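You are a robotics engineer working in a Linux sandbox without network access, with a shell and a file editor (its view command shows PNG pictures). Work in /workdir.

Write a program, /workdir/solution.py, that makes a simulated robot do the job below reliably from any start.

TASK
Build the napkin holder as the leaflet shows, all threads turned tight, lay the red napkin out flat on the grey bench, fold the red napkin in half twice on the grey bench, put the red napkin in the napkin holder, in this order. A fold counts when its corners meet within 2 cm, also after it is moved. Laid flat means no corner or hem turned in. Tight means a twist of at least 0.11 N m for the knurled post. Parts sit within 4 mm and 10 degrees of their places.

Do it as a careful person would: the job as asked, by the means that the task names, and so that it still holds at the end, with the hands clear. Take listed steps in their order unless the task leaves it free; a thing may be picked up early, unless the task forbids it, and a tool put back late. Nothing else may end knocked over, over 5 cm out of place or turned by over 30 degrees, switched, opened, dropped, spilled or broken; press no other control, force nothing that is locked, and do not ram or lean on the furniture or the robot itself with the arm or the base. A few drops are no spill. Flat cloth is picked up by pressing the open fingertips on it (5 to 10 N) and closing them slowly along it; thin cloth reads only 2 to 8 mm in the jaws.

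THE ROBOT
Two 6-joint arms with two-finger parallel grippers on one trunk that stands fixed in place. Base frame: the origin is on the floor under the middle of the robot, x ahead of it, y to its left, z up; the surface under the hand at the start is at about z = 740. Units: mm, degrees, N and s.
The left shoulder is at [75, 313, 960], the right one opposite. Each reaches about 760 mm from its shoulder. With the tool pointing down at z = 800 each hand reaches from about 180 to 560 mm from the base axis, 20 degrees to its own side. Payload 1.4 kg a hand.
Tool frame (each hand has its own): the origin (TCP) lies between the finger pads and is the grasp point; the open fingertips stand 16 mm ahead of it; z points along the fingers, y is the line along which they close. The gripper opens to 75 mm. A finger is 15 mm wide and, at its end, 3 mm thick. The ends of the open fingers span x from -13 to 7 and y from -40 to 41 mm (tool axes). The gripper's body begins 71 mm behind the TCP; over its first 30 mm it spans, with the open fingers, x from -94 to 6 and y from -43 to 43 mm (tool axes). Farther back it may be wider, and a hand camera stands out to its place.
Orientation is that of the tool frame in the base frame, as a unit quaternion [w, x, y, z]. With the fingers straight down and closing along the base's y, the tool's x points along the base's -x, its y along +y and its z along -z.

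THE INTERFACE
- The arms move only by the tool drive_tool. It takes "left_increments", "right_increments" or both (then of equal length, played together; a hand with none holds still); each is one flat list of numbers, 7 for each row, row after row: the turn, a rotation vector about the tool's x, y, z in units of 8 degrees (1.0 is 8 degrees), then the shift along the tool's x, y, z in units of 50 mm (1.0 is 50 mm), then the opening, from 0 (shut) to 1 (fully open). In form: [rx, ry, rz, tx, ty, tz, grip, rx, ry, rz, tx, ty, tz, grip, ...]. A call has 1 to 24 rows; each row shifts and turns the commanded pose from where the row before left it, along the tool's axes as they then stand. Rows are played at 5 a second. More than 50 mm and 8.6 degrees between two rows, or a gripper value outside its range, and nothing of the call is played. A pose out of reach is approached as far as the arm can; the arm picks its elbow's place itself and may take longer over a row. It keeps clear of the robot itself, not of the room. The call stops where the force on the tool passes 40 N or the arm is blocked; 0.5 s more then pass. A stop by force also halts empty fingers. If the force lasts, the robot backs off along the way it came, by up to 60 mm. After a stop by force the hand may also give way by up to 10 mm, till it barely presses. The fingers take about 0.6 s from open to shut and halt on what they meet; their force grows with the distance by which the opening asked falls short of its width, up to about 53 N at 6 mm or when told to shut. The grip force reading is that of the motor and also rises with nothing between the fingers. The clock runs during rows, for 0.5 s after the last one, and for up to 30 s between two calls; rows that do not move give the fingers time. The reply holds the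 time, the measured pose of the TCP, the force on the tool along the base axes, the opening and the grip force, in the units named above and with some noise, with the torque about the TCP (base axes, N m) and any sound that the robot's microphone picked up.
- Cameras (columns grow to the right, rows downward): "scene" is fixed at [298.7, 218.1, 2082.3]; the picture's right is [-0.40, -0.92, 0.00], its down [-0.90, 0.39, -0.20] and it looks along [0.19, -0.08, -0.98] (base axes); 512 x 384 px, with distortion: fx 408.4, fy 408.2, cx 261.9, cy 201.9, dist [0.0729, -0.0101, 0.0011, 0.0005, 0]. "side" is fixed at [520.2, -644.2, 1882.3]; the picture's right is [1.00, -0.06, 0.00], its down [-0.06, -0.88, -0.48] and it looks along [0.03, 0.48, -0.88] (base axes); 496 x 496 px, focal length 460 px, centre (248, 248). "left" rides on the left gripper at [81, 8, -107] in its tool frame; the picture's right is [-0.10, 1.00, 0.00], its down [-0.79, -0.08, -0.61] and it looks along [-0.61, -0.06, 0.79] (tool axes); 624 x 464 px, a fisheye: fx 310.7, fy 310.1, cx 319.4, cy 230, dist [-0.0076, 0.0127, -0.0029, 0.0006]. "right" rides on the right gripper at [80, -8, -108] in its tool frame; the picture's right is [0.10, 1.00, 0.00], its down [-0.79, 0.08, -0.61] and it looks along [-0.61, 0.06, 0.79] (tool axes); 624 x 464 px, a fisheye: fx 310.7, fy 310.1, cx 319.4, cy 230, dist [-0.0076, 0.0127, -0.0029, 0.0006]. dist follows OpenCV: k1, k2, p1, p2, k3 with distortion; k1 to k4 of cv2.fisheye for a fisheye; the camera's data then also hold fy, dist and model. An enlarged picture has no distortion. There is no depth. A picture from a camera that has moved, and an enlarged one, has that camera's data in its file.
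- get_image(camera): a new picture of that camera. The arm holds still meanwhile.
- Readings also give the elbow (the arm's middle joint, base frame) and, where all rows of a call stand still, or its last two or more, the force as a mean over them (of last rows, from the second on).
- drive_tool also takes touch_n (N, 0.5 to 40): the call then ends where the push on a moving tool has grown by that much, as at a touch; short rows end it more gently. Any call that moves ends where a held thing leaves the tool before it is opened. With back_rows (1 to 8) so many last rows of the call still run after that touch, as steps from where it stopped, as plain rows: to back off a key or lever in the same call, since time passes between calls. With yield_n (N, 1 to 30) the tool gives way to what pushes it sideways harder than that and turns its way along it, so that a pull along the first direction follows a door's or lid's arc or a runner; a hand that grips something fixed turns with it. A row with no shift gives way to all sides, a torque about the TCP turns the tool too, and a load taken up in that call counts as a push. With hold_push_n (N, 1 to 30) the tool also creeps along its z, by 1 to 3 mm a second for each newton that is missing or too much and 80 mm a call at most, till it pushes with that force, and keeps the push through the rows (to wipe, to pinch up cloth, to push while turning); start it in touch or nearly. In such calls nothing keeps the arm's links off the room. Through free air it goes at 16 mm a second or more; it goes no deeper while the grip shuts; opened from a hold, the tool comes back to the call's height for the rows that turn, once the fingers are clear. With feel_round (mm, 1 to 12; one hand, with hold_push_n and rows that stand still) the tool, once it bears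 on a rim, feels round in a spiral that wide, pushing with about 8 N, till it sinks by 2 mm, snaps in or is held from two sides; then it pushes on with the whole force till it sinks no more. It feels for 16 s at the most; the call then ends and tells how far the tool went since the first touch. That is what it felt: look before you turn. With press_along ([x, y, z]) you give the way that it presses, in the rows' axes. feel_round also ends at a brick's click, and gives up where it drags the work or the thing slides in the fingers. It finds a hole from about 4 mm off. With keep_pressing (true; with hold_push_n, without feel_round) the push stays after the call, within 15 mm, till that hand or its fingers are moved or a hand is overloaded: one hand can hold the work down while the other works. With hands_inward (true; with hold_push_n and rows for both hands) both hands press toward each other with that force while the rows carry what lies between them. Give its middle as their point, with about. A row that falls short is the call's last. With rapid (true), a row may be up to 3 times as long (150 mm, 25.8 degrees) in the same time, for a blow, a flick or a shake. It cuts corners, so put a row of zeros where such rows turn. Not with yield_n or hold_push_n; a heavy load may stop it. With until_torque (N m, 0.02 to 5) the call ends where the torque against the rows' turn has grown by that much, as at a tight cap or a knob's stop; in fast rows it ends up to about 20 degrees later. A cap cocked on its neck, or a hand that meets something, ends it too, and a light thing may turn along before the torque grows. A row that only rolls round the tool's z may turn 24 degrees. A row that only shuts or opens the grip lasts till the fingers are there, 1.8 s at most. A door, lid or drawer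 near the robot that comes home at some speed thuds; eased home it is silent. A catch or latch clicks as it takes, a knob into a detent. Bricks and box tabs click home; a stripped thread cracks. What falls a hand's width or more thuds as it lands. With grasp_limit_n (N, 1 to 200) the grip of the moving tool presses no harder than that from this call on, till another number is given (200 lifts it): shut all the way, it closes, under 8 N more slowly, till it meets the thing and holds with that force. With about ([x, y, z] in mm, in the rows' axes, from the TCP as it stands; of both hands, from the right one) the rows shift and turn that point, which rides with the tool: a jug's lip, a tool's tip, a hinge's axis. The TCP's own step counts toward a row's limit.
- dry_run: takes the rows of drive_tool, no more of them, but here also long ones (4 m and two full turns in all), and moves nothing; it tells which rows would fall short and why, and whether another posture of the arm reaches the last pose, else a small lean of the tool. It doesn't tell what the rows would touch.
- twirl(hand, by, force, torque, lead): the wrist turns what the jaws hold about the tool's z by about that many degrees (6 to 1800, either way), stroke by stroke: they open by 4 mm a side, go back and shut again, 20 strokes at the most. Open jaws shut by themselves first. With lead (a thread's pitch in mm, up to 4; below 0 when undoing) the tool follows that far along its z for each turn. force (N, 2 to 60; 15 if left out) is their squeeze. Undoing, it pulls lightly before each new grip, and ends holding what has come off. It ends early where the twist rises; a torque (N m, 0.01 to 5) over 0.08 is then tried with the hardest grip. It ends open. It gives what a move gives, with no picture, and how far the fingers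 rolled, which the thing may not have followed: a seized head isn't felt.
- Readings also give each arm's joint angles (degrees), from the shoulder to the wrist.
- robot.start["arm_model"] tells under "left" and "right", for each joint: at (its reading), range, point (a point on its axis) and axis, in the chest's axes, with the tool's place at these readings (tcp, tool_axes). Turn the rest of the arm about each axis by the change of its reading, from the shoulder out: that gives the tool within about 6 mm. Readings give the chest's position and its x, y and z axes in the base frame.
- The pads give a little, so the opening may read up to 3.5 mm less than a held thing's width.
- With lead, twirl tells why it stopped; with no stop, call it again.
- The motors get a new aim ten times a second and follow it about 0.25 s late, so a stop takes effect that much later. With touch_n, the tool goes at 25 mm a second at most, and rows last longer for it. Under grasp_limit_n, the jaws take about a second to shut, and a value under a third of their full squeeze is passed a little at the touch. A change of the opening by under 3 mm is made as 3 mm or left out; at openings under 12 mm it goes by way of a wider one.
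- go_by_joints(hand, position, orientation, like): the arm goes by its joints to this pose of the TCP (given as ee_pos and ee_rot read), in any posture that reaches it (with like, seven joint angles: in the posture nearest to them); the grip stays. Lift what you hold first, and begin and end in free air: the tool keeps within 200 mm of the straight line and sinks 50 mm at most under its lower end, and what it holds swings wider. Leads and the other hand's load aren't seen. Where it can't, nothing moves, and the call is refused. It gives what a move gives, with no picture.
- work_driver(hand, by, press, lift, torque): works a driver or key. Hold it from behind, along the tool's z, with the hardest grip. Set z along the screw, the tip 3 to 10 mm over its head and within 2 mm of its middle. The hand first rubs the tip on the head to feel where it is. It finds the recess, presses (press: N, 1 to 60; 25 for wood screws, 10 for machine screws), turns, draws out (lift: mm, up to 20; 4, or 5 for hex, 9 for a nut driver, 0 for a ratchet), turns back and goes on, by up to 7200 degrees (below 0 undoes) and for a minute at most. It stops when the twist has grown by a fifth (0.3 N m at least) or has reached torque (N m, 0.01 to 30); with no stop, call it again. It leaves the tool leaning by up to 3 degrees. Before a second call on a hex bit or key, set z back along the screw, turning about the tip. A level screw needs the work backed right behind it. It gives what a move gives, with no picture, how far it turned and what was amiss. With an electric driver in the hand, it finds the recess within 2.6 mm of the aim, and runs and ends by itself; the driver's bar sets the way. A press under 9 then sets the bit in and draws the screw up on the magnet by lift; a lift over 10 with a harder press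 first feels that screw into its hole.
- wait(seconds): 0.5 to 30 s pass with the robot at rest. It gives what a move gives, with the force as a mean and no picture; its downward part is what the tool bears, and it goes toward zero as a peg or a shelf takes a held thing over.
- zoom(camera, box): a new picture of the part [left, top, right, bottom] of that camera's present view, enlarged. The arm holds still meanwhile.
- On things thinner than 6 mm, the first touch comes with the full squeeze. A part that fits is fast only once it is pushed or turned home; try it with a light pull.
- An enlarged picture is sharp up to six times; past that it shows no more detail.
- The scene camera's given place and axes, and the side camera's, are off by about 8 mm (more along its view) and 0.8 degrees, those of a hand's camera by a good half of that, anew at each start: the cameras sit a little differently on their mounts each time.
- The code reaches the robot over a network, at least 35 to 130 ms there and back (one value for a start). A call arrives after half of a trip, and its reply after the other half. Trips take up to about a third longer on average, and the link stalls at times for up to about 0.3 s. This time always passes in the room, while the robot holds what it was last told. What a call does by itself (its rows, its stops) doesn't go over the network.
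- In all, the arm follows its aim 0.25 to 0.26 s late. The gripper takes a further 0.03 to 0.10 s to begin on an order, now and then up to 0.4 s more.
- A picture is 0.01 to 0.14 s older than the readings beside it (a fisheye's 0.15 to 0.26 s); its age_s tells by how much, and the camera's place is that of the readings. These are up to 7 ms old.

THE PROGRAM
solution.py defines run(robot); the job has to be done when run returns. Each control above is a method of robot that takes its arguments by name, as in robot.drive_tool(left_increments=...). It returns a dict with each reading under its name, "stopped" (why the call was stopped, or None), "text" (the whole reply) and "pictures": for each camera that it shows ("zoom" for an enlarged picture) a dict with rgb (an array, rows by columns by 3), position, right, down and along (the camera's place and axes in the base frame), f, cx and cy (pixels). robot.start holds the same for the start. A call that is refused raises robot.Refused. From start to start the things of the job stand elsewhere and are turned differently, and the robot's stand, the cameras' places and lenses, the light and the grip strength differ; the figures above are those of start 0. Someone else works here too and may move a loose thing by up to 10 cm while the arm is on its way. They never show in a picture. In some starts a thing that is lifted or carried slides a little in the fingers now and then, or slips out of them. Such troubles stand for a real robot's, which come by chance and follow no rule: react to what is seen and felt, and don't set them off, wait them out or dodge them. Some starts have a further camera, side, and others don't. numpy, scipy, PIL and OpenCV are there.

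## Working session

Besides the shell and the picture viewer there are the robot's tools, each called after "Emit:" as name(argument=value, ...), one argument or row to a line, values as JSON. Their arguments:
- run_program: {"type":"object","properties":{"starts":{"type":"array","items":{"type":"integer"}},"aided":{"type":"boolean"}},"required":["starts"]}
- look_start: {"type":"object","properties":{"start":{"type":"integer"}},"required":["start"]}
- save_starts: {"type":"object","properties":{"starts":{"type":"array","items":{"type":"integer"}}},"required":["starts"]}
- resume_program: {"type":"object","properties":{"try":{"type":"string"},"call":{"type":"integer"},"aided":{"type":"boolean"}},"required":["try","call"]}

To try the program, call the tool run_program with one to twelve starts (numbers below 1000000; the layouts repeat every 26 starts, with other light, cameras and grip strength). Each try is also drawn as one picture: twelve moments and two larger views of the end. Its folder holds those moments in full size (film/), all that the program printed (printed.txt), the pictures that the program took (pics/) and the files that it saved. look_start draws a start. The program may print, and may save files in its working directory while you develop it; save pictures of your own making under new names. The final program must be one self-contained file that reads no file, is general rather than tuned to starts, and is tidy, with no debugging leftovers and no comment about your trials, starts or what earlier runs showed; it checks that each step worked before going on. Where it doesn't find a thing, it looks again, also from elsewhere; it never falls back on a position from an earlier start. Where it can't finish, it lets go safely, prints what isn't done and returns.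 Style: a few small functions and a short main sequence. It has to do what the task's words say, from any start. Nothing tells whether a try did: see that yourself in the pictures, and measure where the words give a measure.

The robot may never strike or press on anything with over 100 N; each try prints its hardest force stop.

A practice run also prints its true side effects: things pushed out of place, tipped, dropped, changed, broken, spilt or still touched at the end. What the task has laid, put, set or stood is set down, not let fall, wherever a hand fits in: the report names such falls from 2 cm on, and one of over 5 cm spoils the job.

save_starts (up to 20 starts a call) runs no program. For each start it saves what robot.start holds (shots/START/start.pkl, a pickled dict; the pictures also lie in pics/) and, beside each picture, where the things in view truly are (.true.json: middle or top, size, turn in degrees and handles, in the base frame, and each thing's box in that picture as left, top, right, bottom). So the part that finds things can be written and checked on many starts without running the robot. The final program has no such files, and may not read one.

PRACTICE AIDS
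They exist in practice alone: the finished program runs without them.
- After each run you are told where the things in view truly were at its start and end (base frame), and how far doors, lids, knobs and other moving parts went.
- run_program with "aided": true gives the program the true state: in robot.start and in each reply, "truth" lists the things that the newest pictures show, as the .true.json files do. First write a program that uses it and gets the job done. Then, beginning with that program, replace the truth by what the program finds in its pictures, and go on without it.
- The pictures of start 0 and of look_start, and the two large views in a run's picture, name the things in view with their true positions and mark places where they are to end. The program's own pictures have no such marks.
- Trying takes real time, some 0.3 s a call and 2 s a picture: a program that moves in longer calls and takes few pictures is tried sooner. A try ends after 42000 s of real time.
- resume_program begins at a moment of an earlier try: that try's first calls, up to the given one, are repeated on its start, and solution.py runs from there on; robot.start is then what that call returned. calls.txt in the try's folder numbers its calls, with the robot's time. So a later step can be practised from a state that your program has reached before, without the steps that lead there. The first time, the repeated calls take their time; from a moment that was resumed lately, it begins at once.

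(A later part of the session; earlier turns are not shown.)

View /workdir/dev/a.png

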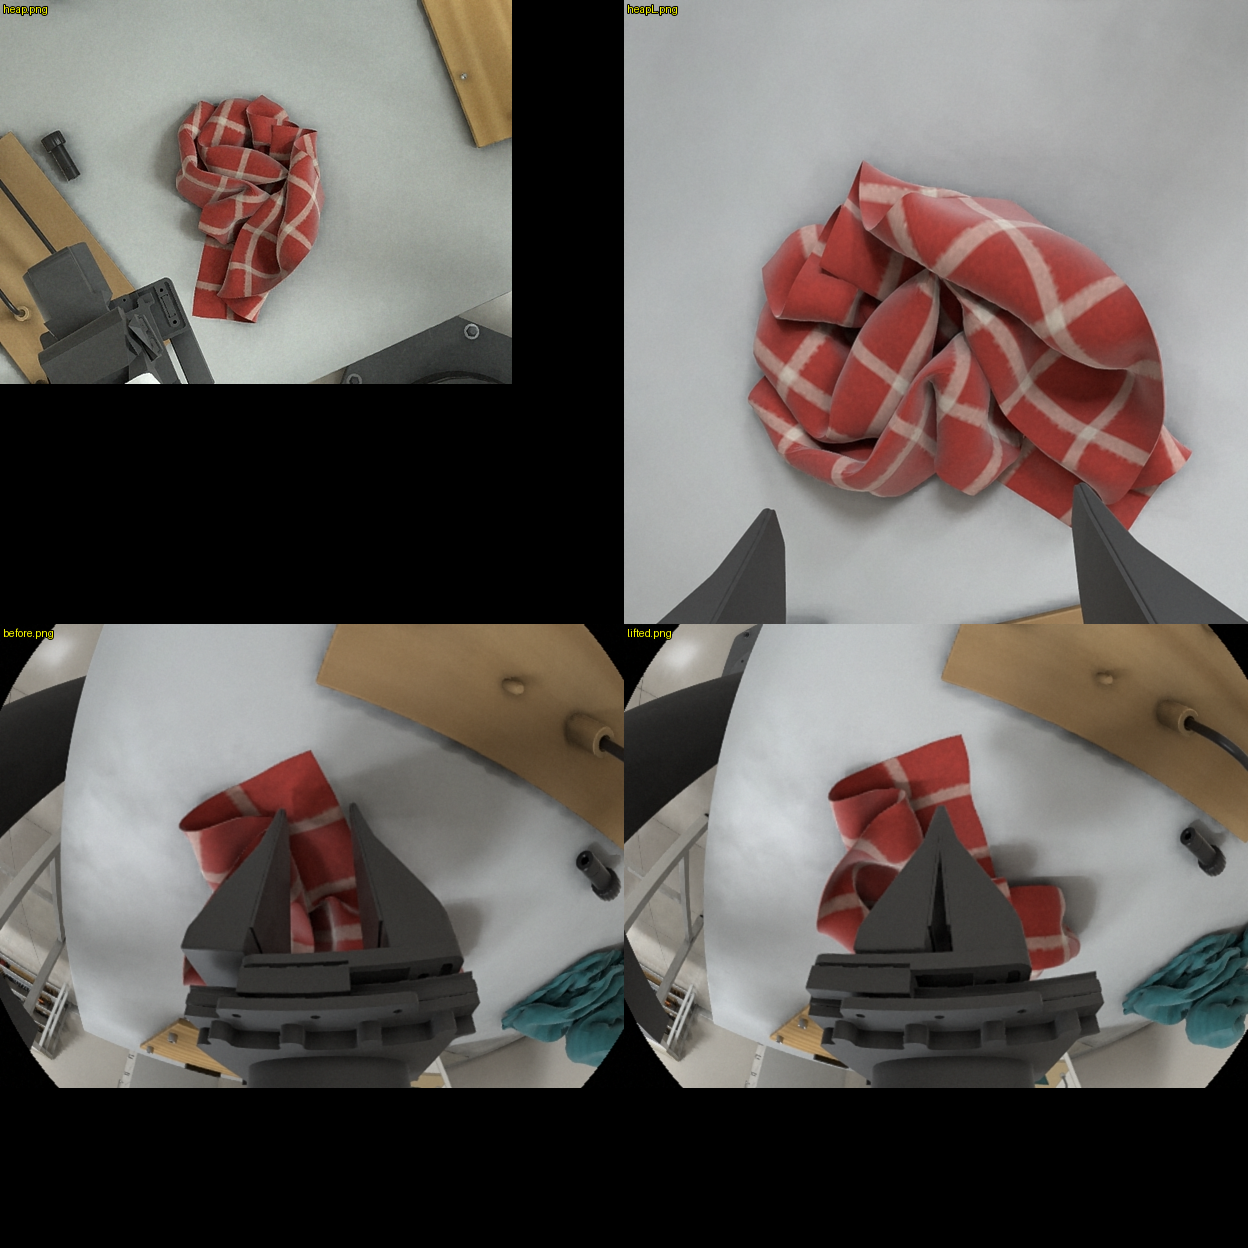

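```bash
cd /workdir
mkdir -p cache && cat >> dev/devtail.py <<'E'
import os as _os
def start_no(): return int(_os.getcwd().split('start')[-1].split('_')[0])
def surveyed(robot):
    """dev: survey with cache per start number"""
    path = f'/workdir/cache/{start_no()}.pkl'
    room = Room(robot); rig = room.rig
    if _os.path.exists(path):
        d = _pk.load(open(path, 'rb'))
        room.bench, room.holder, room.board, rig.scene_pose = d['room']
        for h in rig.hands: h.offsets, h.base, h.mount = d[h.name]
        for h in rig.hands: h.follow(h.arc(rest_pose(h)) + [rest_pose(h)])
    else:
        survey(room)
        _pk.dump({'room': (room.bench, room.holder, room.board, rig.scene_pose), **{h.name: (h.offsets, h.base, h.mount) for h in rig.hands}}, open(path, 'wb'))
    robot.get_image(camera='scene')
    t = [t for t in robot.truth if t['name'] == 'napkin holder' and 'centre' in t]
    b = [t for t in robot.truth if t['name'] == 'rail board']
    room.off = np.zeros(3)
    if t: room.off[:2] = (at(room.holder) - t[0]['centre'])[:2] if not b else ((at(room.holder) - t[0]['centre'] + at(room.board) - b[0]['centre']) / 2)[:2]
    return room
def true_corners(room):
    room.rig.robot.get_image(camera='scene')
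    n = things(room.rig, 'red napkin')[0]
    return np.array(n['own_corners']) + room.off, n['lies_open']
E
cat > src/g_cloth.py <<'E'


# ---------------------------------------------------------------- seeing the napkin

CLOTH_Z = BENCH_Z + 2


def disc(radius):
    return cv2.getStructuringElement(cv2.MORPH_ELLIPSE, (2 * int(radius) + 1,) * 2)


class Cloth:
    """The napkin's outline on the bench, as seen in one picture."""

    def __init__(self, room, view, z=CLOTH_Z, cell=1.0):
        corners = view.on_level(box((0, view.size[0] - 1), (0, view.size[1] - 1), (0,))[:, :2], z)
        self.plan = plan = Plan(view, z, np.maximum(corners.min(0)[:2], (0, -900)), np.minimum(corners.max(0)[:2], (1000, 600)), cell)
        logs = plan.logs - room.grey
        self.red = red = (logs[..., 0] - logs[..., 1]) * plan.seen
        yellow = logs[..., 1] - logs[..., 2]
        strong = np.uint8((red > 0.4) & (red > 1.8 * yellow))
        strong = cv2.morphologyEx(strong, cv2.MORPH_OPEN, disc(1.5 / cell))
        mask = cv2.morphologyEx(strong, cv2.MORPH_CLOSE, disc(14 / cell))
        mask |= cv2.dilate(mask, disc(5 / cell)) & cv2.morphologyEx(np.uint8((red > 0.1) & (red > yellow)), cv2.MORPH_OPEN, disc(2 / cell)) & (logs.mean(-1) > -0.1) & (red < 0.3)
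        contours = cv2.findContours(mask, cv2.RETR_EXTERNAL, cv2.CHAIN_APPROX_NONE)[0]
        if not contours:
            raise Failed("the napkin is not in sight")
        contour = max(contours, key=cv2.contourArea)
        self.mask = cv2.drawContours(np.zeros_like(mask), [contour], 0, 1, -1)
        self.depth = cv2.distanceTransform(self.mask, cv2.DIST_L2, 5) * cell
        self.area = self.mask.sum() * cell ** 2
        line = plan.place(contour[:, 0, ::-1])
        gone = np.r_[0, np.cumsum(norm(np.diff(ndimage.gaussian_filter1d(line, 2, axis=0, mode="wrap"), axis=0)))]
        self.outline = np.stack([np.interp(np.arange(0, gone[-1]), gone, c) for c in line.T], -1)
        self.centre = plan.place(np.argwhere(self.mask).mean(0))

    def read(self, image, points):
        cells = self.plan.cells(points)[..., ::-1]
        return sample(np.float32(image), cells.reshape(-1, 1, 2)).reshape(cells.shape[:-1])

    def tips(self, arm=26):
        """The outline's outward kinks: (place, direction inward, angle)."""
        ahead, behind = (unit(np.roll(self.outline, s, 0) - self.outline) for s in (-arm, arm))
        angle = np.degrees(np.arccos(np.clip((ahead * behind).sum(1), -1, 1)))
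        inward = unit(ahead + behind)
        angle[self.read(self.mask, self.outline + 8 * inward) < 0.5] = 180
        found = []
        for i in np.flatnonzero((angle == ndimage.minimum_filter1d(angle, arm, mode="wrap")) & (angle < 150)):
            sides = [np.take(self.outline, i + s * np.arange(5, arm + 4), 0, mode="wrap") for s in (1, -1)]
            ways = [unit(side[-8:].mean(0) - side[:8].mean(0)) for side in sides]
            meet = np.linalg.lstsq(np.c_[ways[0], -ways[1]], sides[1].mean(0) - sides[0].mean(0), rcond=None)[0]
            place = sides[0].mean(0) + meet[0] * ways[0]
            if norm(place - self.outline[i]) < 7:
                found.append((place, unit(ways[0] + ways[1]), np.degrees(np.arccos(ways[0] @ ways[1]))))
            else:
                found.append((self.outline[i], inward[i], angle[i]))
        return found
E
cat >> dev/util.py <<'E'
def drawcloth(c,extra=(),scale=1.0,pad=40):
    im=c.plan.rgb.copy(); P=lambda p: tuple(int(round(v)) for v in c.plan.cells(p)[::-1])
    for p in c.outline[::3]: im[P(p)[::-1]]=(255,255,0)
    for t in c.tips():
        p,d,a=t[:3]; cv2.line(im,P(p),P(p+20*d),(0,0,255),1); cv2.putText(im,'%d'%a,P(p-18*d),0,.4,(0,0,0),1)
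    for i,p in enumerate(extra): cv2.circle(im,P(p),4,(0,255,0),1); cv2.putText(im,str(i),P(p),0,.45,(0,255,255),1)
    u=c.plan.cells(c.outline); a=np.maximum(u.min(0)-pad,0).astype(int); b=(u.max(0)+pad).astype(int)
    return cv2.resize(im[a[0]:b[0],a[1]:b[1]],None,fx=scale,fy=scale,interpolation=cv2.INTER_CUBIC)
E
python3 build.py && cd dev && cat > t1.py <<'E'
from util import *
room,_=loadck('009_start0',59); v=kept('009_start0','heap')
P=Plan(v,740,(300,-100),(700,400),3); room.grey=np.median(P.logs[P.seen],0)
c=Cloth(room,v); print(c.area,c.tips()); save('a.png',drawcloth(c,scale=2.5))
E
python3 t1.py
```

```text
29684.0 [(array([320.59, 225.23]), array([1., 0.]), np.float64(109.72323899897094)), (array([356.59, 149.83]), array([0.96, 0.29]), np.float64(136.8972807756944)), (array([369.26, 130.6 ]), array([0.76, 0.65]), np.float64(149.94537744016915)), (array([411.84, 106.38]), array([-0.97,  0.22]), np.float64(23.676806552511884)), (array([404.75, 106.97]), array([ 0.99, -0.14]), np.float64(8.654367159309139)), (array([434.63,  95.78]), array([0.11, 0.99]), np.float64(147.33590086146174)), (array([486.67,  72.8 ]), array([-0.06,  1.  ]), np.float64(98.34627119199797)), (array([544.03,  99.62]), array([-0.66,  0.75]), np.float64(114.38953003652009)), (array([568.74, 176.68]), array([-1.  ,  0.07]), np.float64(141.54470789971248)), (array([547.91, 217.09]), array([-0.54, -0.84]), np.float64(142.29717563930387)), (array([488.87, 242.14]), array([-0.13, -0.99]), np.float64(108.41230792985857)), (array([352.77, 285.5 ]), array([ 0.25, -0.97]), np.float64(81.24412432353915))]
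```

View /workdir/dev/a.png

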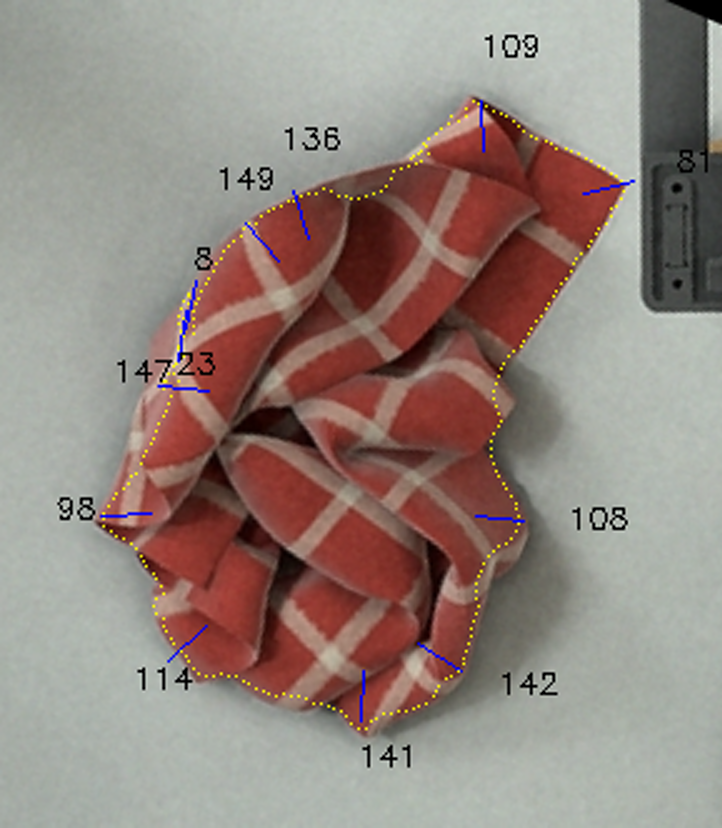

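```bash
cd /workdir && cat > src/h_handling.py <<'E'


# ---------------------------------------------------------------- handling the napkin

FINGER_END = 16.0
ARM_STIFFNESS = 0.55  # N per mm


def upright(hand, point, yaw, slack=3.0):
    """The tool pose at a point that leans outward no more than the arm needs."""
    axis = np.cross(point - shoulder(hand.side), Z)
    tools = np.array([pose(point) @ turn(axis, lean) @ turn(Z, yaw) @ DOWN for lean in np.arange(0, 110, 2.5)])
    room = hand.slack(tools)
    return tools[np.argmax(room >= min(slack, room.max()))]


def pinch_poses(hand, point, across):
    """Reachable tool poses that set both fingertips on a point of the bench, the most upright first."""
    tools = np.array([shift(point[0], point[1], CLOTH_Z) @ turn(Z, heading(across) + yaw) @ turn(Y, lean) @ DOWN @ shift(z=-FINGER_END)
                      for lean in (0, -10, 10, -20, 20, -30, 30, -40, 40) for yaw in (-90, 90)])
    return tools[hand.slack(tools) > 3]


def pinch(room, hand, tool, opening=30.0, press=7.0, steps=5):
    """Press the open fingertips on the cloth and close them."""
    travel(room, hand, moved(tool, 45 * Z), opening)
    hand.go(moved(tool, 6 * Z), 20)
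    hand.settle(moved(tool, 6 * Z), 2.0, 2)
    hand.nudge(-8 * Z, 8)
    aim = hand.aim
    widths = [opening] * 3 + list(np.linspace(opening, 0, steps + 1)[1:]) + [0] * 3
    room.rig.drive({hand: [(aim @ shift(0.05 * (i % 2)), w) for i, w in enumerate(widths)]}, hold_push_n=press)
    hand.command = hand.read @ shift(z=press / ARM_STIFFNESS)


def resync(*hands):
    for hand in hands:
        hand.command = hand.read.copy()
E
cat >> dev/devtail.py <<'E'
def see(room, name=None, low=(180, -330), high=(760, 400)):
    rig = room.rig; v = rig.overview()
    if not hasattr(room, 'grey'):
        P = Plan(v, 740, (0, -900), (1000, 600), 10.0); room.grey = np.median(P.logs[P.seen & within(P.points, room.bench, BENCH_SIZE / 2)], 0)
    z = rig.zoom(v, box((low[0], high[0]), (low[1], high[1]), (740,)))
    z.truth = [t for t in rig.robot.truth if t['name'] == 'red napkin']; z.grey = room.grey; z.off = room.off
    if name: keep(z, name)
    return Cloth(room, z)
def clock(room, what):
    print(f'{what}: sim {room.rig.reply["time"]:.0f} real {_tm.time() - room.rig.robot.t0:.0f} call {room.rig.robot.n}')
E
cat > tests/cloth1.py <<'E'
def run(robot):
    robot = _Log(robot)
    room = surveyed(robot); rig = room.rig
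    R, L = rig.right, rig.left
    travel(room, L, shift(200, 480, 980) @ turn(Z, 30) @ DOWN)
    clock(room, 'start')
    for k, (opening, inset, steps) in enumerate(((24, 20, 4), (30, 26, 5), (40, 35, 5))):
        c = see(room, f'heap{k}')
        tc, _ = true_corners(room)
        p, inward, a = min(c.tips(), key=lambda t: norm(t[0] - tc[3][:2]))
        tools = pinch_poses(L, p + inset * inward, (-inward[1], inward[0]))
        tool = tools[0]
        pinch(room, L, tool, opening, 7, steps)
        print('shut', at(L.pose) - at(tool), L.force, L.width, rig.reply['left_grasp_force']); clock(room, 'pinched')
        keep(L.picture(), f'shut{k}')
        L.nudge(70 * Z, 20); print('up', at(L.pose) - at(L.aim), L.width, rig.reply['left_grasp_force']); resync(L); keep(L.picture(), f'lifted{k}')
        if L.width > 0.5: break
        travel(room, L, shift(200, 480, 980) @ turn(Z, 30) @ DOWN)
    clock(room, 'lifted')
    top = shift(400, 60, 1340) @ turn(Z, -33) @ turn(Y, -80) @ DOWN
    L.follow(L.arc(top)); robot.wait(seconds=1.0)
    print('top', at(L.pose), L.width); clock(room, 'top')
    keep(rig.overview(), 'hang'); keep(rig.picture('side'), 'hangside')
    print(true_corners(room))
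    checkpoint(room, 'hang')
    keep(look_at(room, R, np.array([400, 60, 1050.]), 450, along=unit([0.3, 1, 0])), 'hangR')
E
python3 build.py tests/cloth1.py
```

```text
(no output)
```

Emit:
run_program(
  starts=[0],
  aided=true,
)

```text
start 0: the program ran to its end; ended at 132 s after 78 calls; force stops 0; side effects: napkin is still touched; picture: runs/010_start0/film.png
truly, at the start (base frame, mm): napkin holder middle [537.0, -248.0, 752.0], turned -5.0 degrees; name plate middle [352.0, 384.0, 769.0], turned -74.0 degrees; wire rail middle [519.0, 466.0, 778.0], turned -74.0 degrees; knurled post middle [588.0, 343.0, 751.0], turned -77.0 degrees; wire rail middle [538.0, 399.0, 778.0], turned -74.0 degrees; knurled post middle [347.0, 472.0, 757.0], turned 119.0 degrees; red napkin middle [464.0, 161.0, 760.0], its own corners [[499.0, 186.0, 740.0], [564.0, 106.0, 744.0], [428.0, 88.0, 741.0], [367.0, 278.0, 741.0]], 23% lying open; grey bench top [648.0, 80.0, 740.0], turned -90.0 degrees; napkin holder top [537.0, -248.0, 752.0], turned -5.0 degrees; rail board middle [476.0, 418.0, 755.0], turned -74.0 degrees
truly, at the end (base frame, mm): napkin holder middle [537.0, -248.0, 752.0], turned -5.0 degrees; name plate middle [352.0, 384.0, 769.0], turned -74.0 degrees; wire rail middle [519.0, 466.0, 778.0], turned -74.0 degrees; knurled post middle [588.0, 343.0, 751.0], turned -77.0 degrees; wire rail middle [538.0, 399.0, 778.0], turned -74.0 degrees; knurled post middle [347.0, 472.0, 757.0], turned 119.0 degrees; red napkin middle [424.0, 34.0, 1160.0], its own corners [[441.0, 85.0, 975.0], [430.0, 34.0, 955.0], [321.0, 52.0, 1195.0], [495.0, 52.0, 1236.0]], 10% lying open; grey bench top [648.0, 80.0, 740.0], turned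 -90.0 degrees; napkin holder top [537.0, -248.0, 752.0], turned -5.0 degrees
start: sim 106 real 107 call 60
shut [3.2 1.6 1.5] [-1.9  0.3 10.6] 0.8 43.8
pinched: sim 121 real 168 call 68
up [-4.5 -0.1 -4.5] 0.6 44.0
lifted: sim 123 real 180 call 71
top [ 403.6   63.6 1337.1] 0.6
top: sim 126 real 201 call 73
(array([[ 432.8,   85.5,  974. ],
       [ 422.8,   34.5,  956. ],
       [ 307.8,   45.5, 1195. ],
       [ 482.8,   56.5, 1235. ]]), 0.1)
[checkpoint hang: call 76]
```

```bash
cd /workdir/runs/010_start0; python3 ../../dev/mont.py ../../dev/a.png 3 0.8 heap0.png shut0.png lifted0.png hang.png hangside.png hangR.png; sed -n 60,78p calls.txt | tr '\n' ';'
```

```text
60 105.5 s drive_tool;61 105.7 s get_image;62 105.8 s zoom;63 106.3 s get_image;64 110.3 s drive_tool;65 111.4 s drive_tool;66 112.2 s drive_tool;67 113.3 s drive_tool;68 121.1 s drive_tool;69 121.2 s get_image;70 122.7 s drive_tool;71 122.8 s get_image;72 126.4 s drive_tool;73 128.1 s wait;74 128.2 s get_image;75 128.3 s get_image;76 128.4 s get_image;77 132.1 s drive_tool;78 132.2 s get_image;
```

View /workdir/dev/a.png

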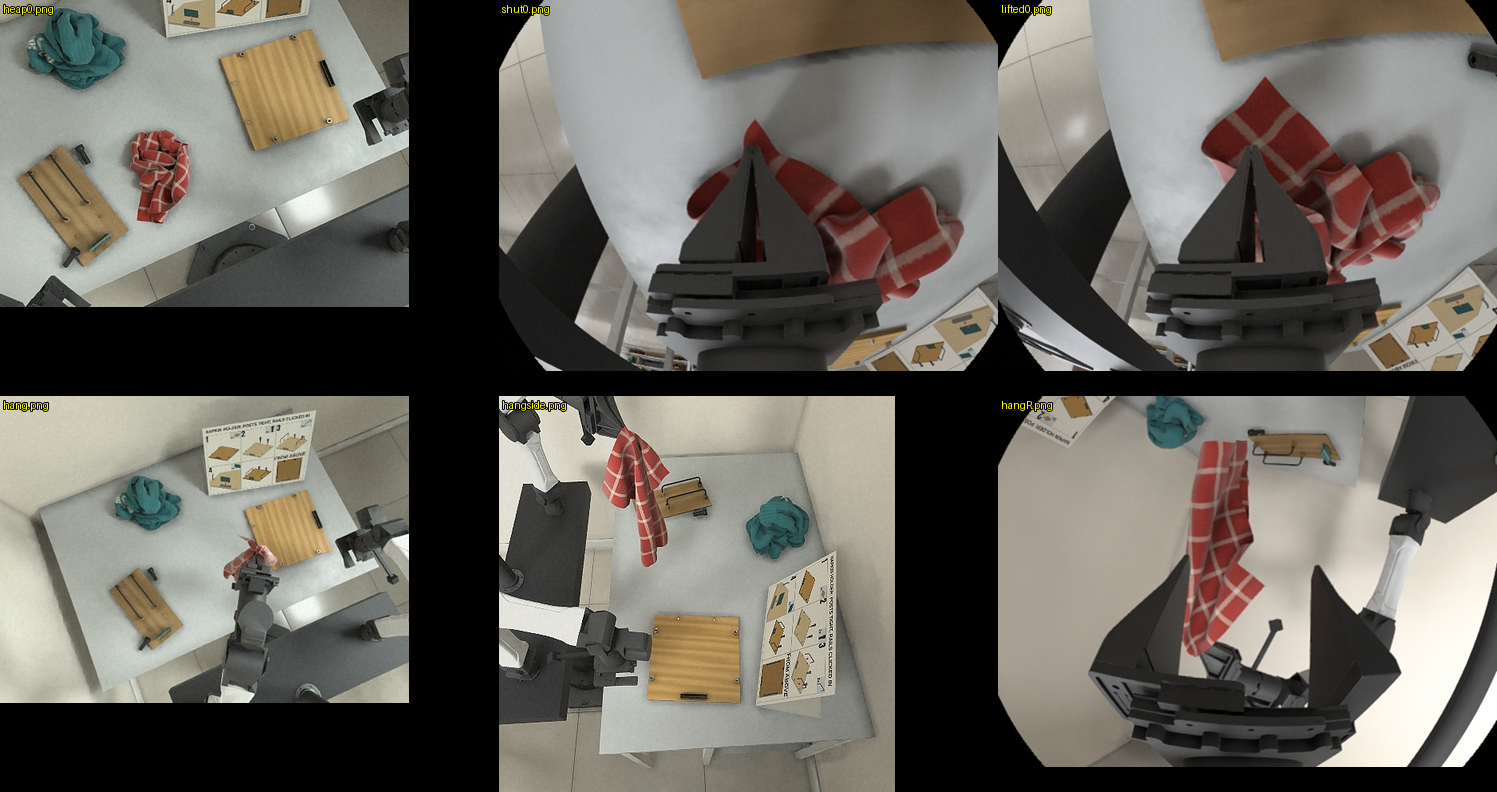

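```bash
cd /workdir && cat >> src/h_handling.py <<'E'


def yaw_of(tool):
    """The turn about the vertical that is left when the tool is stood upright."""
    lean = np.cross(tool[:3, 2], -Z)
    stood = turn(lean, np.degrees(np.arctan2(norm(lean), -tool[2, 2]))) @ tool
    return heading(-stood[:3, 0])


def sweep(rig, stops, step=30.0, **options):
    """Move hands together through poses, given as equally long lists."""
    paths = {hand: [] for hand in stops}
    last = {hand: hand.aim for hand in stops}
    for goals in zip(*stops.values()):
        count = max(len(hand.line(goal, step, last[hand])) for hand, goal in zip(stops, goals))
        for hand, goal in zip(stops, goals):
            paths[hand] += [(blend(last[hand], goal, (i + 1) / count), hand.opening) for i in range(count)]
            last[hand] = goal
    return rig.drive(paths, **options)


def tow(rig, ways, yaws=None, step=30.0):
    """Carry pinched cloth along polygons of fingertip places, one for each hand."""
    stops = {}
    for hand, way in ways.items():
        way = np.r_[[at(hand.aim)], np.asarray(way) + FINGER_END * Z]
        stops[hand] = way
    lengths = np.max([norm(np.diff(way, axis=0)) for way in stops.values()], 0)
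    gone = np.r_[0, np.cumsum(lengths + 1e-3)]
    marks = np.concatenate([np.linspace(a, b, int((b - a) / step) + 2)[1:] for a, b in zip(gone, gone[1:])])
    for hand, way in stops.items():
        points = np.stack([np.interp(marks, gone, c) for c in way.T], -1)
        yaw = yaw_of(hand.aim)
        turns = np.interp(marks, gone[:3], [yaw] + [yaw + wrap(yaws[hand] - yaw)] * min(2, len(gone) - 1)) if yaws else [yaw] * len(marks)
        stops[hand] = [upright(hand, p, a) for p, a in zip(points, turns)]
    return sweep(rig, stops, step + 5)


def park(room, *hands):
    for hand in hands:
        travel(room, hand, shift(190, 470 * hand.side, 980) @ turn(Z, 30 * hand.side) @ DOWN)


def let_go(room, *hands, opening=30.0):
    room.rig.drive({hand: [(hand.aim, opening)] * 2 + [(p, opening) for p in hand.line(upright(hand, at(hand.aim) + 70 * Z, yaw_of(hand.aim)), 25)] for hand in hands})
E
cat > tests/cloth2.py <<'E'
def run(robot):
    robot = _Log(robot)
    room, _ = restore(robot, '010_start0', 76); rig = room.rig
    R, L = rig.right, rig.left
    L.follow(L.arc(upright(L, np.array([610., 110, 1170]), yaw_of(L.aim))))
    tow(rig, {L: [(590, 110, 1110), (260, 110, 770)]})
    clock(room, 'laid'); print(L.width)
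    let_go(room, L); park(room, L, R)
    c = see(room, 'laid'); tc, o = true_corners(room); print(tc, o, c.area)
    checkpoint(room, 'laid')
E
python3 build.py tests/cloth2.py
cat > dev/vc.py <<'E'
from util import *
class Rm: pass
def cl(run,name):
    v=kept(run,name); r=Rm(); r.grey=v.grey; c=Cloth(r,v); c.tc=(np.array(v.truth[0]['own_corners'])+v.off)[:,:2] if v.truth else []; c.open=v.truth[0]['lies_open'] if v.truth else 0
    return c
if __name__=='__main__':
    cols=int(sys.argv[1]); sc=float(sys.argv[2]); ims=[];lab=[]
    for a in sys.argv[3:]:
        if '_start' in a: run=a; continue
        try: c=cl(run,a)
        except FileNotFoundError: continue
        ims.append(drawcloth(c,c.tc,sc,30)); lab.append(f'{run[4:]} {a} {c.open} {np.sqrt(c.area):.0f}')
    mont(ims,'a.png',cols,1,lab)
E
```

```text
(no output)
```

Emit:
resume_program(
  try="010_start0",
  call=76,
  aided=true,
)

```text
start 0: the program ran to its end; ended at 143 s after 8 calls; force stops 0; side effects: none; picture: runs/011_start0/film.png
truly, at the start (base frame, mm): napkin holder middle [537.0, -248.0, 752.0], turned -5.0 degrees; name plate middle [352.0, 384.0, 769.0], turned -74.0 degrees; wire rail middle [519.0, 466.0, 778.0], turned -74.0 degrees; knurled post middle [588.0, 343.0, 751.0], turned -77.0 degrees; wire rail middle [538.0, 399.0, 778.0], turned -74.0 degrees; knurled post middle [347.0, 472.0, 757.0], turned 119.0 degrees; red napkin middle [464.0, 161.0, 760.0], its own corners [[499.0, 186.0, 740.0], [564.0, 106.0, 744.0], [428.0, 88.0, 741.0], [367.0, 278.0, 741.0]], 23% lying open; grey bench top [648.0, 80.0, 740.0], turned -90.0 degrees; napkin holder top [537.0, -248.0, 752.0], turned -5.0 degrees; rail board middle [476.0, 418.0, 755.0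], turned -74.0 degrees
truly, at the end (base frame, mm): napkin holder middle [537.0, -248.0, 752.0], turned -5.0 degrees; name plate middle [352.0, 384.0, 769.0], turned -74.0 degrees; wire rail middle [519.0, 466.0, 778.0], turned -74.0 degrees; knurled post middle [588.0, 343.0, 751.0], turned -77.0 degrees; wire rail middle [538.0, 399.0, 778.0], turned -74.0 degrees; knurled post middle [347.0, 472.0, 757.0], turned 119.0 degrees; red napkin middle [482.0, 81.0, 750.0], its own corners [[583.0, 151.0, 741.0], [604.0, 88.0, 741.0], [442.0, 31.0, 745.0], [393.0, 110.0, 741.0]], 31% lying open; grey bench top [648.0, 80.0, 740.0], turned -90.0 degrees; napkin holder top [537.0, -248.0, 752.0], turned -5.0 degrees; rail board middle [476.0, 418.0, 755.0], turned -74.0 degrees
laid: sim 136 real 23 call 78
0.6
[[571.8 155.5 741. ]
 [592.8  92.5 741. ]
 [430.8  35.5 745. ]
 [381.8 114.5 741. ]] 0.31 40398.0
[checkpoint laid: call 84]
```

```bash
cd /workdir/dev; python3 vc.py 1 2 011_start0 laid; cat ../runs/011_start0/calls.txt | tail -12 | tr '\n' ';'
```

```text
73 128.1 s wait;74 128.2 s get_image;75 128.3 s get_image;76 128.4 s get_image;77 130.5 s drive_tool;78 135.6 s drive_tool;79 137.4 s drive_tool;80 140.7 s drive_tool;81 142.5 s drive_tool;82 142.6 s get_image;83 142.7 s zoom;84 143.2 s get_image;
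```

View /workdir/dev/a.png

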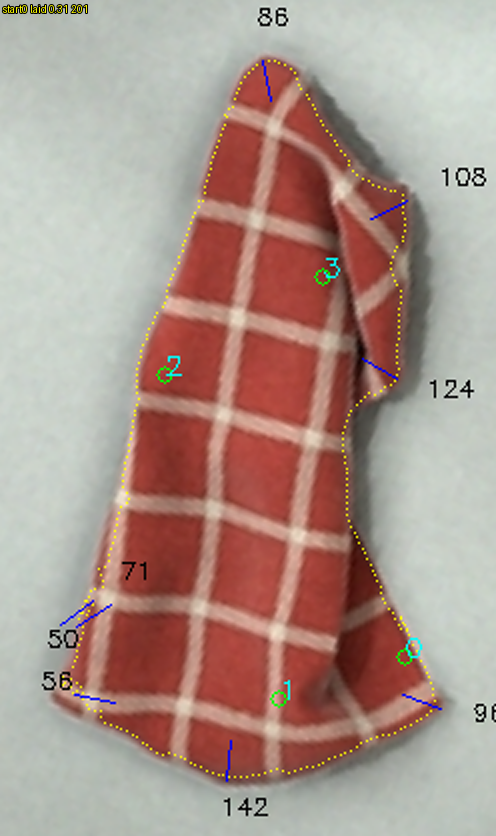

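```bash
cd /workdir
cat >> src/h_handling.py <<'E'


NAPKIN = 360.0


def pinch_places(cloth, tip, opening):
    """(middle, closing direction) of the pinch nearest to a tip that has both fingertips on the cloth."""
    place, inward = tip[:2]
    across = np.array([-inward[1], inward[0]])
    spots = place + np.array([a * inward + b * across for a in range(6, 70, 2) for b in range(-20, 21, 2)])
    depth = np.minimum(*(cloth.read(cloth.depth, spots + s * opening / 2 * across) for s in (1, -1)))
    cost = norm(spots - place) + 1000 * (depth < 5)
    return spots[cost.argmin()], across


def stretch(rig, most, lag=11.0):
    """Move the hands apart till the cloth between them is taut; returns their distance."""
    way = unit((at(rig.left.aim) - at(rig.right.aim)) * [1, 1, 0])

    def spans():
        return [(at(a) - at(b)) @ way for a, b in ((rig.left.aim, rig.right.aim), (rig.left.pose, rig.right.pose))]

    def widen(by):
        sweep(rig, {hand: [moved(hand.aim, hand.side * by / 2 * way)] for hand in rig.hands}, 10)

    widen(8)
    rest_lag = np.subtract(*spans())
    while spans()[0] < most:
        widen(min(24, most + 1 - spans()[0]))
        print('      stretch', np.round(spans(), 1), rig.left.force @ way, rig.right.force @ way, rig.left.width, rig.right.width)
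        if np.subtract(*spans()) - rest_lag > lag:
            widen(spans()[1] - spans()[0])
            break
    return spans()[1]
E
cat > tests/cloth3.py <<'E'
def lane(room):
    h = carry(room.holder, HOLDER[0].points)[:, 1].max(); b = carry(room.board, BOARD[0].points)[:, 1].min()
    return carry(room.bench, (-BENCH_SIZE[0] / 2, 0, 0))[0], (h + b) / 2
def choose(room, c, opening):
    rig = room.rig; opts = {h: [] for h in rig.hands}
    for t in c.tips():
        if t[2] < 35: continue
        p, across = pinch_places(c, t, opening)
        for h in rig.hands:
            tools = pinch_poses(h, p, across)
            if len(tools): tools = tools[room.clearance(h, tools, opening, other=False) > -3]
            if len(tools):
                cost = 200 * (1 + tools[:, 2, 2]) - 8 * (tools[:, :2, 0] @ t[1])
                opts[h].append((t, tools[cost.argmin()], cost.min()))
    best = None
    for (a, ta, ca), (b, tb, cb) in itertools.product(opts[rig.left], opts[rig.right]):
        d = a[0] - b[0]
        if norm(d) < 130 or d[1] < -0.25 * norm(d): continue
        if room.clearance(rig.left, [ta], opening, other=tb)[0] < -3: continue
        side = (c.outline - a[0]) @ unit([-d[1], d[0]])
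        score = min(norm(d), 370) - 2.0 * (abs(a[2] - 88) + abs(b[2] - 88)) - ca - cb - 1.5 * min(side.max(), -side.min())
        if best is None or score > best[0]: best = (score, a, b, ta, tb)
    return best
def run(robot):
    robot = _Log(robot)
    room = surveyed(robot); rig = room.rig
    R, L = rig.right, rig.left
    front, yc = lane(room); opening = 40
    for k in range(4):
        park(room, L, R)
        c = see(room, f'r{k}'); tc, o = true_corners(room); clock(room, f'round {k} open {o} side {np.sqrt(c.area):.0f}')
        checkpoint(room, f'r{k}')
        if o > 0.93 or k == 3: break
        score, a, b, ta, tb = choose(room, c, opening)
        print('   tips', a[0], round(a[2]), norm(tc[:, :2] - a[0]).min().round(), b[0], round(b[2]), norm(tc[:, :2] - b[0]).min().round())
        for h, t in ((L, ta), (R, tb)): pinch(room, h, t, opening, 7, 4)
        sweep(rig, {h: [moved(h.aim, 70 * Z)] for h in rig.hands}, 20); resync(L, R)
        print('   widths', L.width, R.width)
        d = norm(at(L.pose) - at(R.pose)); x0 = max(front + 30, 260)
        way = at(L.pose) - at(R.pose); mid = (at(L.pose) + at(R.pose)) / 2
        ways = {h: [] for h in rig.hands}
        for s in np.linspace(0, 1, 7)[1:]:
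            w = turn(Z, heading(way) + s * wrap(90 - heading(way)))[:3, 0] * d / 2
            m = mid + s * (np.array([x0 + 40, yc, 1140]) - mid)
            for h in rig.hands: ways[h].append(m + h.side * w)
        tow(rig, ways, {h: yaw_of(h.aim) + np.clip(wrap(90 - heading(way)), -95 + h.side * h.joints(h.aim)[5] * -1, 95 - h.side * h.joints(h.aim)[5]) * 0 for h in rig.hands})
        span = stretch(rig, 500) if min(L.width, R.width) > 0.25 else d
        keep(rig.picture('side'), f'side{k}')
        H = 370
        tow(rig, {h: [(x0 + u, yc + h.side * span / 2, BENCH_Z + v) for u, v in ((-20, H + 25), (0.4 * H, 0.65 * H), (0.8 * H, 0.25 * H), (H + 10, 15))] for h in rig.hands})
        print('   widths', L.width, R.width)
        let_go(room, L, R)
E
python3 build.py tests/cloth3.py
```

```text
(no output)
```

Emit:
run_program(
  starts=[0,2,9,13],
  aided=true,
)

```text
start 0: the program crashed; ended at 49 s after 18 calls; force stops 0; side effects: napkin is still touched; picture: runs/012_start0/film.png
truly, at the start (base frame, mm): napkin holder middle [537.0, -248.0, 752.0], turned -5.0 degrees; name plate middle [352.0, 384.0, 769.0], turned -74.0 degrees; wire rail middle [519.0, 466.0, 778.0], turned -74.0 degrees; knurled post middle [588.0, 343.0, 751.0], turned -77.0 degrees; wire rail middle [538.0, 399.0, 778.0], turned -74.0 degrees; knurled post middle [347.0, 472.0, 757.0], turned 119.0 degrees; red napkin middle [464.0, 161.0, 760.0], its own corners [[499.0, 186.0, 740.0], [564.0, 106.0, 744.0], [428.0, 88.0, 741.0], [367.0, 278.0, 741.0]], 23% lying open; grey bench top [648.0, 80.0, 740.0], turned -90.0 degrees; napkin holder top [537.0, -248.0, 752.0], turned -5.0 degrees; rail board middle [476.0, 418.0, 755.0], turned -74.0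 degrees
truly, at the end (base frame, mm): napkin holder middle [537.0, -248.0, 752.0], turned -5.0 degrees; name plate middle [352.0, 384.0, 769.0], turned -74.0 degrees; wire rail middle [519.0, 466.0, 778.0], turned -74.0 degrees; knurled post middle [588.0, 343.0, 751.0], turned -77.0 degrees; wire rail middle [538.0, 399.0, 778.0], turned -74.0 degrees; knurled post middle [347.0, 472.0, 757.0], turned 119.0 degrees; red napkin middle [480.0, 186.0, 757.0], its own corners [[508.0, 207.0, 741.0], [574.0, 138.0, 748.0], [471.0, 86.0, 741.0], [371.0, 274.0, 741.0]], 21% lying open; grey bench top [648.0, 80.0, 740.0], turned -90.0 degrees; napkin holder top [537.0, -248.0, 752.0], turned -5.0 degrees; rail board middle [476.0, 418.0, 755.0], turned -74.0 degrees; teal t-shirt middle [882.0, 250.0, 781.0], its own corners (two of the hem, then the upper outer ends) [[838.0, 114.0, 742.0], [863.0, 250.0, 741.0], [959.0, 164.0, 743.0], [803.0, 180.0, 741.0]], the middle of its top edge [891.0, 389.0, 749.0], 13% lying open
round 0 open 0.23 side 170: sim 8 real 8 call 8
[checkpoint r0: call 8]
   tips [358.  284.5] 88 3.0 [487.9  76.1] 115 73.0
  r = _umath_linalg.det(a, signature=signature)
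Traceback (most recent call last):
  File "solution.py", line 1225, in run
    sweep(rig, {h: [moved(h.aim, 70 * Z)] for h in rig.hands}, 20); resync(L, R)
    ~~~~~^^^^^^^^^^^^^^^^^^^^^^^^^^^^^^^^^^^^^^^^^^^^^^^^^^^^^^^^^
  File "solution.py", line 1045, in sweep
    count = max(len(hand.line(goal, step, last[hand])) for hand, goal in zip(stops, goals))
  File "solution.py", line 1045, in <genexpr>
    count = max(len(hand.line(goal, step, last[hand])) for hand, goal in zip(stops, goals))
                    ~~~~~~~~~^^^^^^^^^^^^^^^^^^^^^^^^
  File "solution.py", line 489, in line
    length, angle = apart(start, goal)
                    ~~~~~^^^^^^^^^^^^^
  File "solution.py", line 87, in apart
    step = untwist(inv(a) @ b)
  File "solution.py", line 61, in untwist
    return np.r_[t[:3, 3], Rotation.from_matrix(t[:3, :3]).as_rotvec(degrees=True)]
                           ~~~~~~~~~~~~~~~~~~~~^^^^^^^^^^^
  File "scipy/spatial/transform/_rotation.pyx", line 1159, in scipy.spatial.transform._rotation.Rotation.from_matrix
numpy.linalg.LinAlgError: SVD did not converge

start 2: the program crashed; ended at 132 s after 70 calls; force stops 0; side effects: napkin is still touched; picture: runs/012_start2/film.png
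truly, at the start (base frame, mm): napkin holder middle [501.0, -301.0, 752.0], turned -152.0 degrees; name plate middle [334.0, 392.0, 769.0], turned -69.0 degrees; wire rail middle [491.0, 491.0, 778.0], turned -69.0 degrees; knurled post middle [388.0, 492.0, 757.0], turned -115.0 degrees; wire rail middle [517.0, 426.0, 778.0], turned -69.0 degrees; knurled post middle [673.0, 387.0, 751.0], turned 4.0 degrees; red napkin middle [492.0, 147.0, 760.0], its own corners [[519.0, 202.0, 741.0], [597.0, 111.0, 741.0], [521.0, 47.0, 741.0], [347.0, 227.0, 741.0]], 24% lying open; grey bench top [648.0, 80.0, 740.0], turned -90.0 degrees; napkin holder top [501.0, -301.0, 752.0], turned -152.0 degrees; rail board middle [453.0, 439.0, 755.0], turned -69.0 degrees
truly, at the end (base frame, mm): napkin holder middle [501.0, -301.0, 752.0], turned -152.0 degrees; name plate middle [334.0, 392.0, 769.0], turned -69.0 degrees; wire rail middle [491.0, 491.0, 778.0], turned -69.0 degrees; knurled post middle [388.0, 492.0, 757.0], turned -115.0 degrees; wire rail middle [517.0, 426.0, 778.0], turned -69.0 degrees; knurled post middle [673.0, 387.0, 751.0], turned 4.0 degrees; red napkin middle [491.0, 149.0, 758.0], its own corners [[519.0, 202.0, 741.0], [597.0, 111.0, 741.0], [519.0, 41.0, 741.0], [349.0, 222.0, 754.0]], 24% lying open; grey bench top [648.0, 80.0, 740.0], turned -90.0 degrees; napkin holder top [501.0, -301.0, 752.0], turned -152.0 degrees; rail board middle [453.0, 439.0, 755.0], turned -69.0 degrees
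round 0 open 0.24 side 177: sim 112 real 109 call 65
[checkpoint r0: call 65]
   tips [338.3 233.4] 86 3.0 [509.1  57.7] 83 5.0
Traceback (most recent call last):
  File "solution.py", line 1224, in run
    for h, t in ((L, ta), (R, tb)): pinch(room, h, t, opening, 7, 4)
                                    ~~~~~^^^^^^^^^^^^^^^^^^^^^^^^^^^
  File "solution.py", line 1018, in pinch
    travel(room, hand, moved(tool, 45 * Z), opening)
    ~~~~~~^^^^^^^^^^^^^^^^^^^^^^^^^^^^^^^^^^^^^^^^^^
  File "solution.py", line 705, in travel
    path = route(room, hand, goal)
  File "solution.py", line 699, in route
    raise Failed(f"no free way for the {hand.name} hand to {at(goal).round()}")
<run_path>.Failed: no free way for the right hand to [507.  76. 801.]

start 9: the program crashed; ended at 117 s after 68 calls; force stops 0; side effects: napkin is still touched; picture: runs/012_start9/film.png
truly, at the start (base frame, mm): napkin holder middle [418.0, -387.0, 752.0], turned 17.0 degrees; name plate middle [310.0, 366.0, 769.0], turned -106.0 degrees; wire rail middle [496.0, 350.0, 778.0], turned -106.0 degrees; knurled post middle [395.0, 349.0, 760.0], turned 24.0 degrees; wire rail middle [477.0, 283.0, 778.0], turned -106.0 degrees; knurled post middle [515.0, 385.0, 758.0], turned 97.0 degrees; red napkin middle [368.0, 50.0, 757.0], its own corners [[406.0, 94.0, 740.0], [479.0, 15.0, 749.0], [350.0, -19.0, 741.0], [227.0, 154.0, 742.0]], 30% lying open; grey bench top [548.0, -20.0, 740.0], turned -90.0 degrees; napkin holder top [418.0, -387.0, 752.0], turned 17.0 degrees; rail board middle [433.0, 331.0, 755.0], turned -106.0 degrees
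truly, at the end (base frame, mm): napkin holder middle [418.0, -387.0, 752.0], turned 17.0 degrees; name plate middle [310.0, 366.0, 769.0], turned -106.0 degrees; wire rail middle [496.0, 350.0, 778.0], turned -106.0 degrees; knurled post middle [395.0, 349.0, 760.0], turned 24.0 degrees; wire rail middle [477.0, 283.0, 778.0], turned -106.0 degrees; knurled post middle [515.0, 385.0, 758.0], turned 97.0 degrees; red napkin middle [373.0, 47.0, 753.0], its own corners [[415.0, 90.0, 740.0], [480.0, 13.0, 751.0], [350.0, -19.0, 741.0], [230.0, 159.0, 745.0]], 31% lying open; grey bench top [548.0, -20.0, 740.0], turned -90.0 degrees; napkin holder top [418.0, -387.0, 752.0], turned 17.0 degrees; rail board middle [433.0, 331.0, 755.0], turned -106.0 degrees; teal t-shirt middle [782.0, 150.0, 781.0], its own corners (two of the hem, then the upper outer ends) [[738.0, 14.0, 742.0], [763.0, 150.0, 741.0], [859.0, 64.0, 743.0], [703.0, 80.0, 741.0]], the middle of its top edge [791.0, 289.0, 749.0], 13% lying open
round 0 open 0.3 side 198: sim 101 real 99 call 63
[checkpoint r0: call 63]
   tips [433.1 125.9] 84 38.0 [240.7 147. ] 88 7.0
Traceback (most recent call last):
  File "solution.py", line 1224, in run
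    for h, t in ((L, ta), (R, tb)): pinch(room, h, t, opening, 7, 4)
                                    ~~~~~^^^^^^^^^^^^^^^^^^^^^^^^^^^
  File "solution.py", line 1018, in pinch
    travel(room, hand, moved(tool, 45 * Z), opening)
    ~~~~~~^^^^^^^^^^^^^^^^^^^^^^^^^^^^^^^^^^^^^^^^^^
  File "solution.py", line 705, in travel
    path = route(room, hand, goal)
  File "solution.py", line 699, in route
    raise Failed(f"no free way for the {hand.name} hand to {at(goal).round()}")
<run_path>.Failed: no free way for the right hand to [256. 121. 803.]

start 13: the program crashed; ended at 211 s after 101 calls; force stops 0; side effects: nh base is still touched; napkin is still touched; picture: runs/012_start13/film.png
truly, at the start (base frame, mm): napkin holder middle [520.0, -267.0, 752.0], turned 100.0 degrees; name plate middle [360.0, 339.0, 769.0], turned -75.0 degrees; wire rail middle [527.0, 421.0, 778.0], turned -75.0 degrees; knurled post middle [559.0, 469.0, 758.0], turned 120.0 degrees; wire rail middle [545.0, 354.0, 778.0], turned -75.0 degrees; knurled post middle [415.0, 379.0, 760.0], turned 112.0 degrees; red napkin middle [511.0, 86.0, 758.0], its own corners [[548.0, 121.0, 741.0], [614.0, 32.0, 744.0], [482.0, 15.0, 741.0], [401.0, 209.0, 741.0]], 28% lying open; grey bench top [648.0, 30.0, 740.0], turned -90.0 degrees; napkin holder top [520.0, -267.0, 752.0], turned 100.0 degrees; rail board middle [483.0, 373.0, 755.0], turned -75.0 degrees
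truly, at the end (base frame, mm): napkin holder middle [520.0, -267.0, 752.0], turned 100.0 degrees; name plate middle [360.0, 339.0, 769.0], turned -75.0 degrees; wire rail middle [527.0, 421.0, 778.0], turned -75.0 degrees; knurled post middle [559.0, 469.0, 758.0], turned 120.0 degrees; wire rail middle [545.0, 354.0, 778.0], turned -75.0 degrees; knurled post middle [415.0, 379.0, 760.0], turned 112.0 degrees; red napkin middle [447.0, 67.0, 748.0], its own corners [[398.0, 292.0, 754.0], [383.0, 21.0, 741.0], [488.0, -94.0, 758.0], [530.0, 124.0, 743.0]], 51% lying open; grey bench top [648.0, 30.0, 740.0], turned -90.0 degrees; napkin holder top [520.0, -267.0, 752.0], turned 100.0 degrees; rail board middle [483.0, 373.0, 755.0], turned -75.0 degrees; teal t-shirt middle [882.0, 200.0, 781.0], its own corners (two of the hem, then the upper outer ends) [[838.0, 64.0, 742.0], [863.0, 200.0, 741.0], [959.0, 114.0, 743.0], [803.0, 130.0, 741.0]], the middle of its top edge [891.0, 339.0, 749.0], 13% lying open; leaflet middle [867.0, -292.0, 873.0], turned -99.0 degrees
round 0 open 0.28 side 192: sim 111 real 108 call 65
[checkpoint r0: call 65]
   tips [398.8 219.8] 87 2.0 [468.6  -8.5] 105 38.0
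   widths 2.0 2.8
      stretch [221.9 204.2] -0.358173285689362 4.51867675259669 2.0 2.8
      stretch [245.9 228. ] -1.0821935526842 -1.5385520726567758 2.0 2.8
      stretch [269.9 250.5] 0.7643612007359081 7.5131986171095635 2.0 2.8
      stretch [293.9 263.2] -3.9139623934148706 5.5987143297120445 2.0 2.8
   [85 stopped] stopped in row 23 (left hand): the held thing left the tool; the commanded pose is now the measured one
   widths 0.6 2.8
round 1 open 0.46 side 248: sim 180 real 357 call 91
[checkpoint r1: call 91]
   tips [563.3 165.3] 138 56.0 [ 482.5 -118.6] 95 34.0
Traceback (most recent call last):
  File "solution.py", line 1225, in run
    sweep(rig, {h: [moved(h.aim, 70 * Z)] for h in rig.hands}, 20); resync(L, R)
    ~~~~~^^^^^^^^^^^^^^^^^^^^^^^^^^^^^^^^^^^^^^^^^^^^^^^^^^^^^^^^^
  File "solution.py", line 1049, in sweep
    return rig.drive(paths, **options)
           ~~~~~~~~~^^^^^^^^^^^^^^^^^^
  File "solution.py", line 574, in drive
    rows = {hand.name + "_increments": hand.rows(path[first:first + 24]) for hand, path in paths.items()}
                                       ~~~~~~~~~^^^^^^^^^^^^^^^^^^^^^^^^
  File "solution.py", line 511, in rows
    raise Failed(f"the {self.name} hand cannot reach {at(goal).round()}")
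<run_path>.Failed: the left hand cannot reach [561. 157. 802.]
```

```bash
cd /workdir/dev; python3 vc.py 2 1.3 012_start13 r0 r1; cp a.png b.png; python3 mont.py a.png 2 1 b.png ../runs/012_start13/side0.png; python3 show.py 012_start13 85 | cut -c1-300
```

```text
85 drive_tool {'left_increments': 24, 'right_increments': 24}
    time: 169.2 | left_ee_pos: [517.9, 196.1, 917.1] | left_ee_rot: [0.033, 0.785, -0.618, -0.002] | left_wrist_force: [-0.2, 0.2, -0.2] | left_moment: [-0.04, -0.02, 0.01] | left_grip_width: 0.6 | left_grasp_force: 0.1 | left_joint angles: [6.6, 45.6, 0.0, 55.8, 80.8, 86.9, 110.1] | right_ee_pos: [
```

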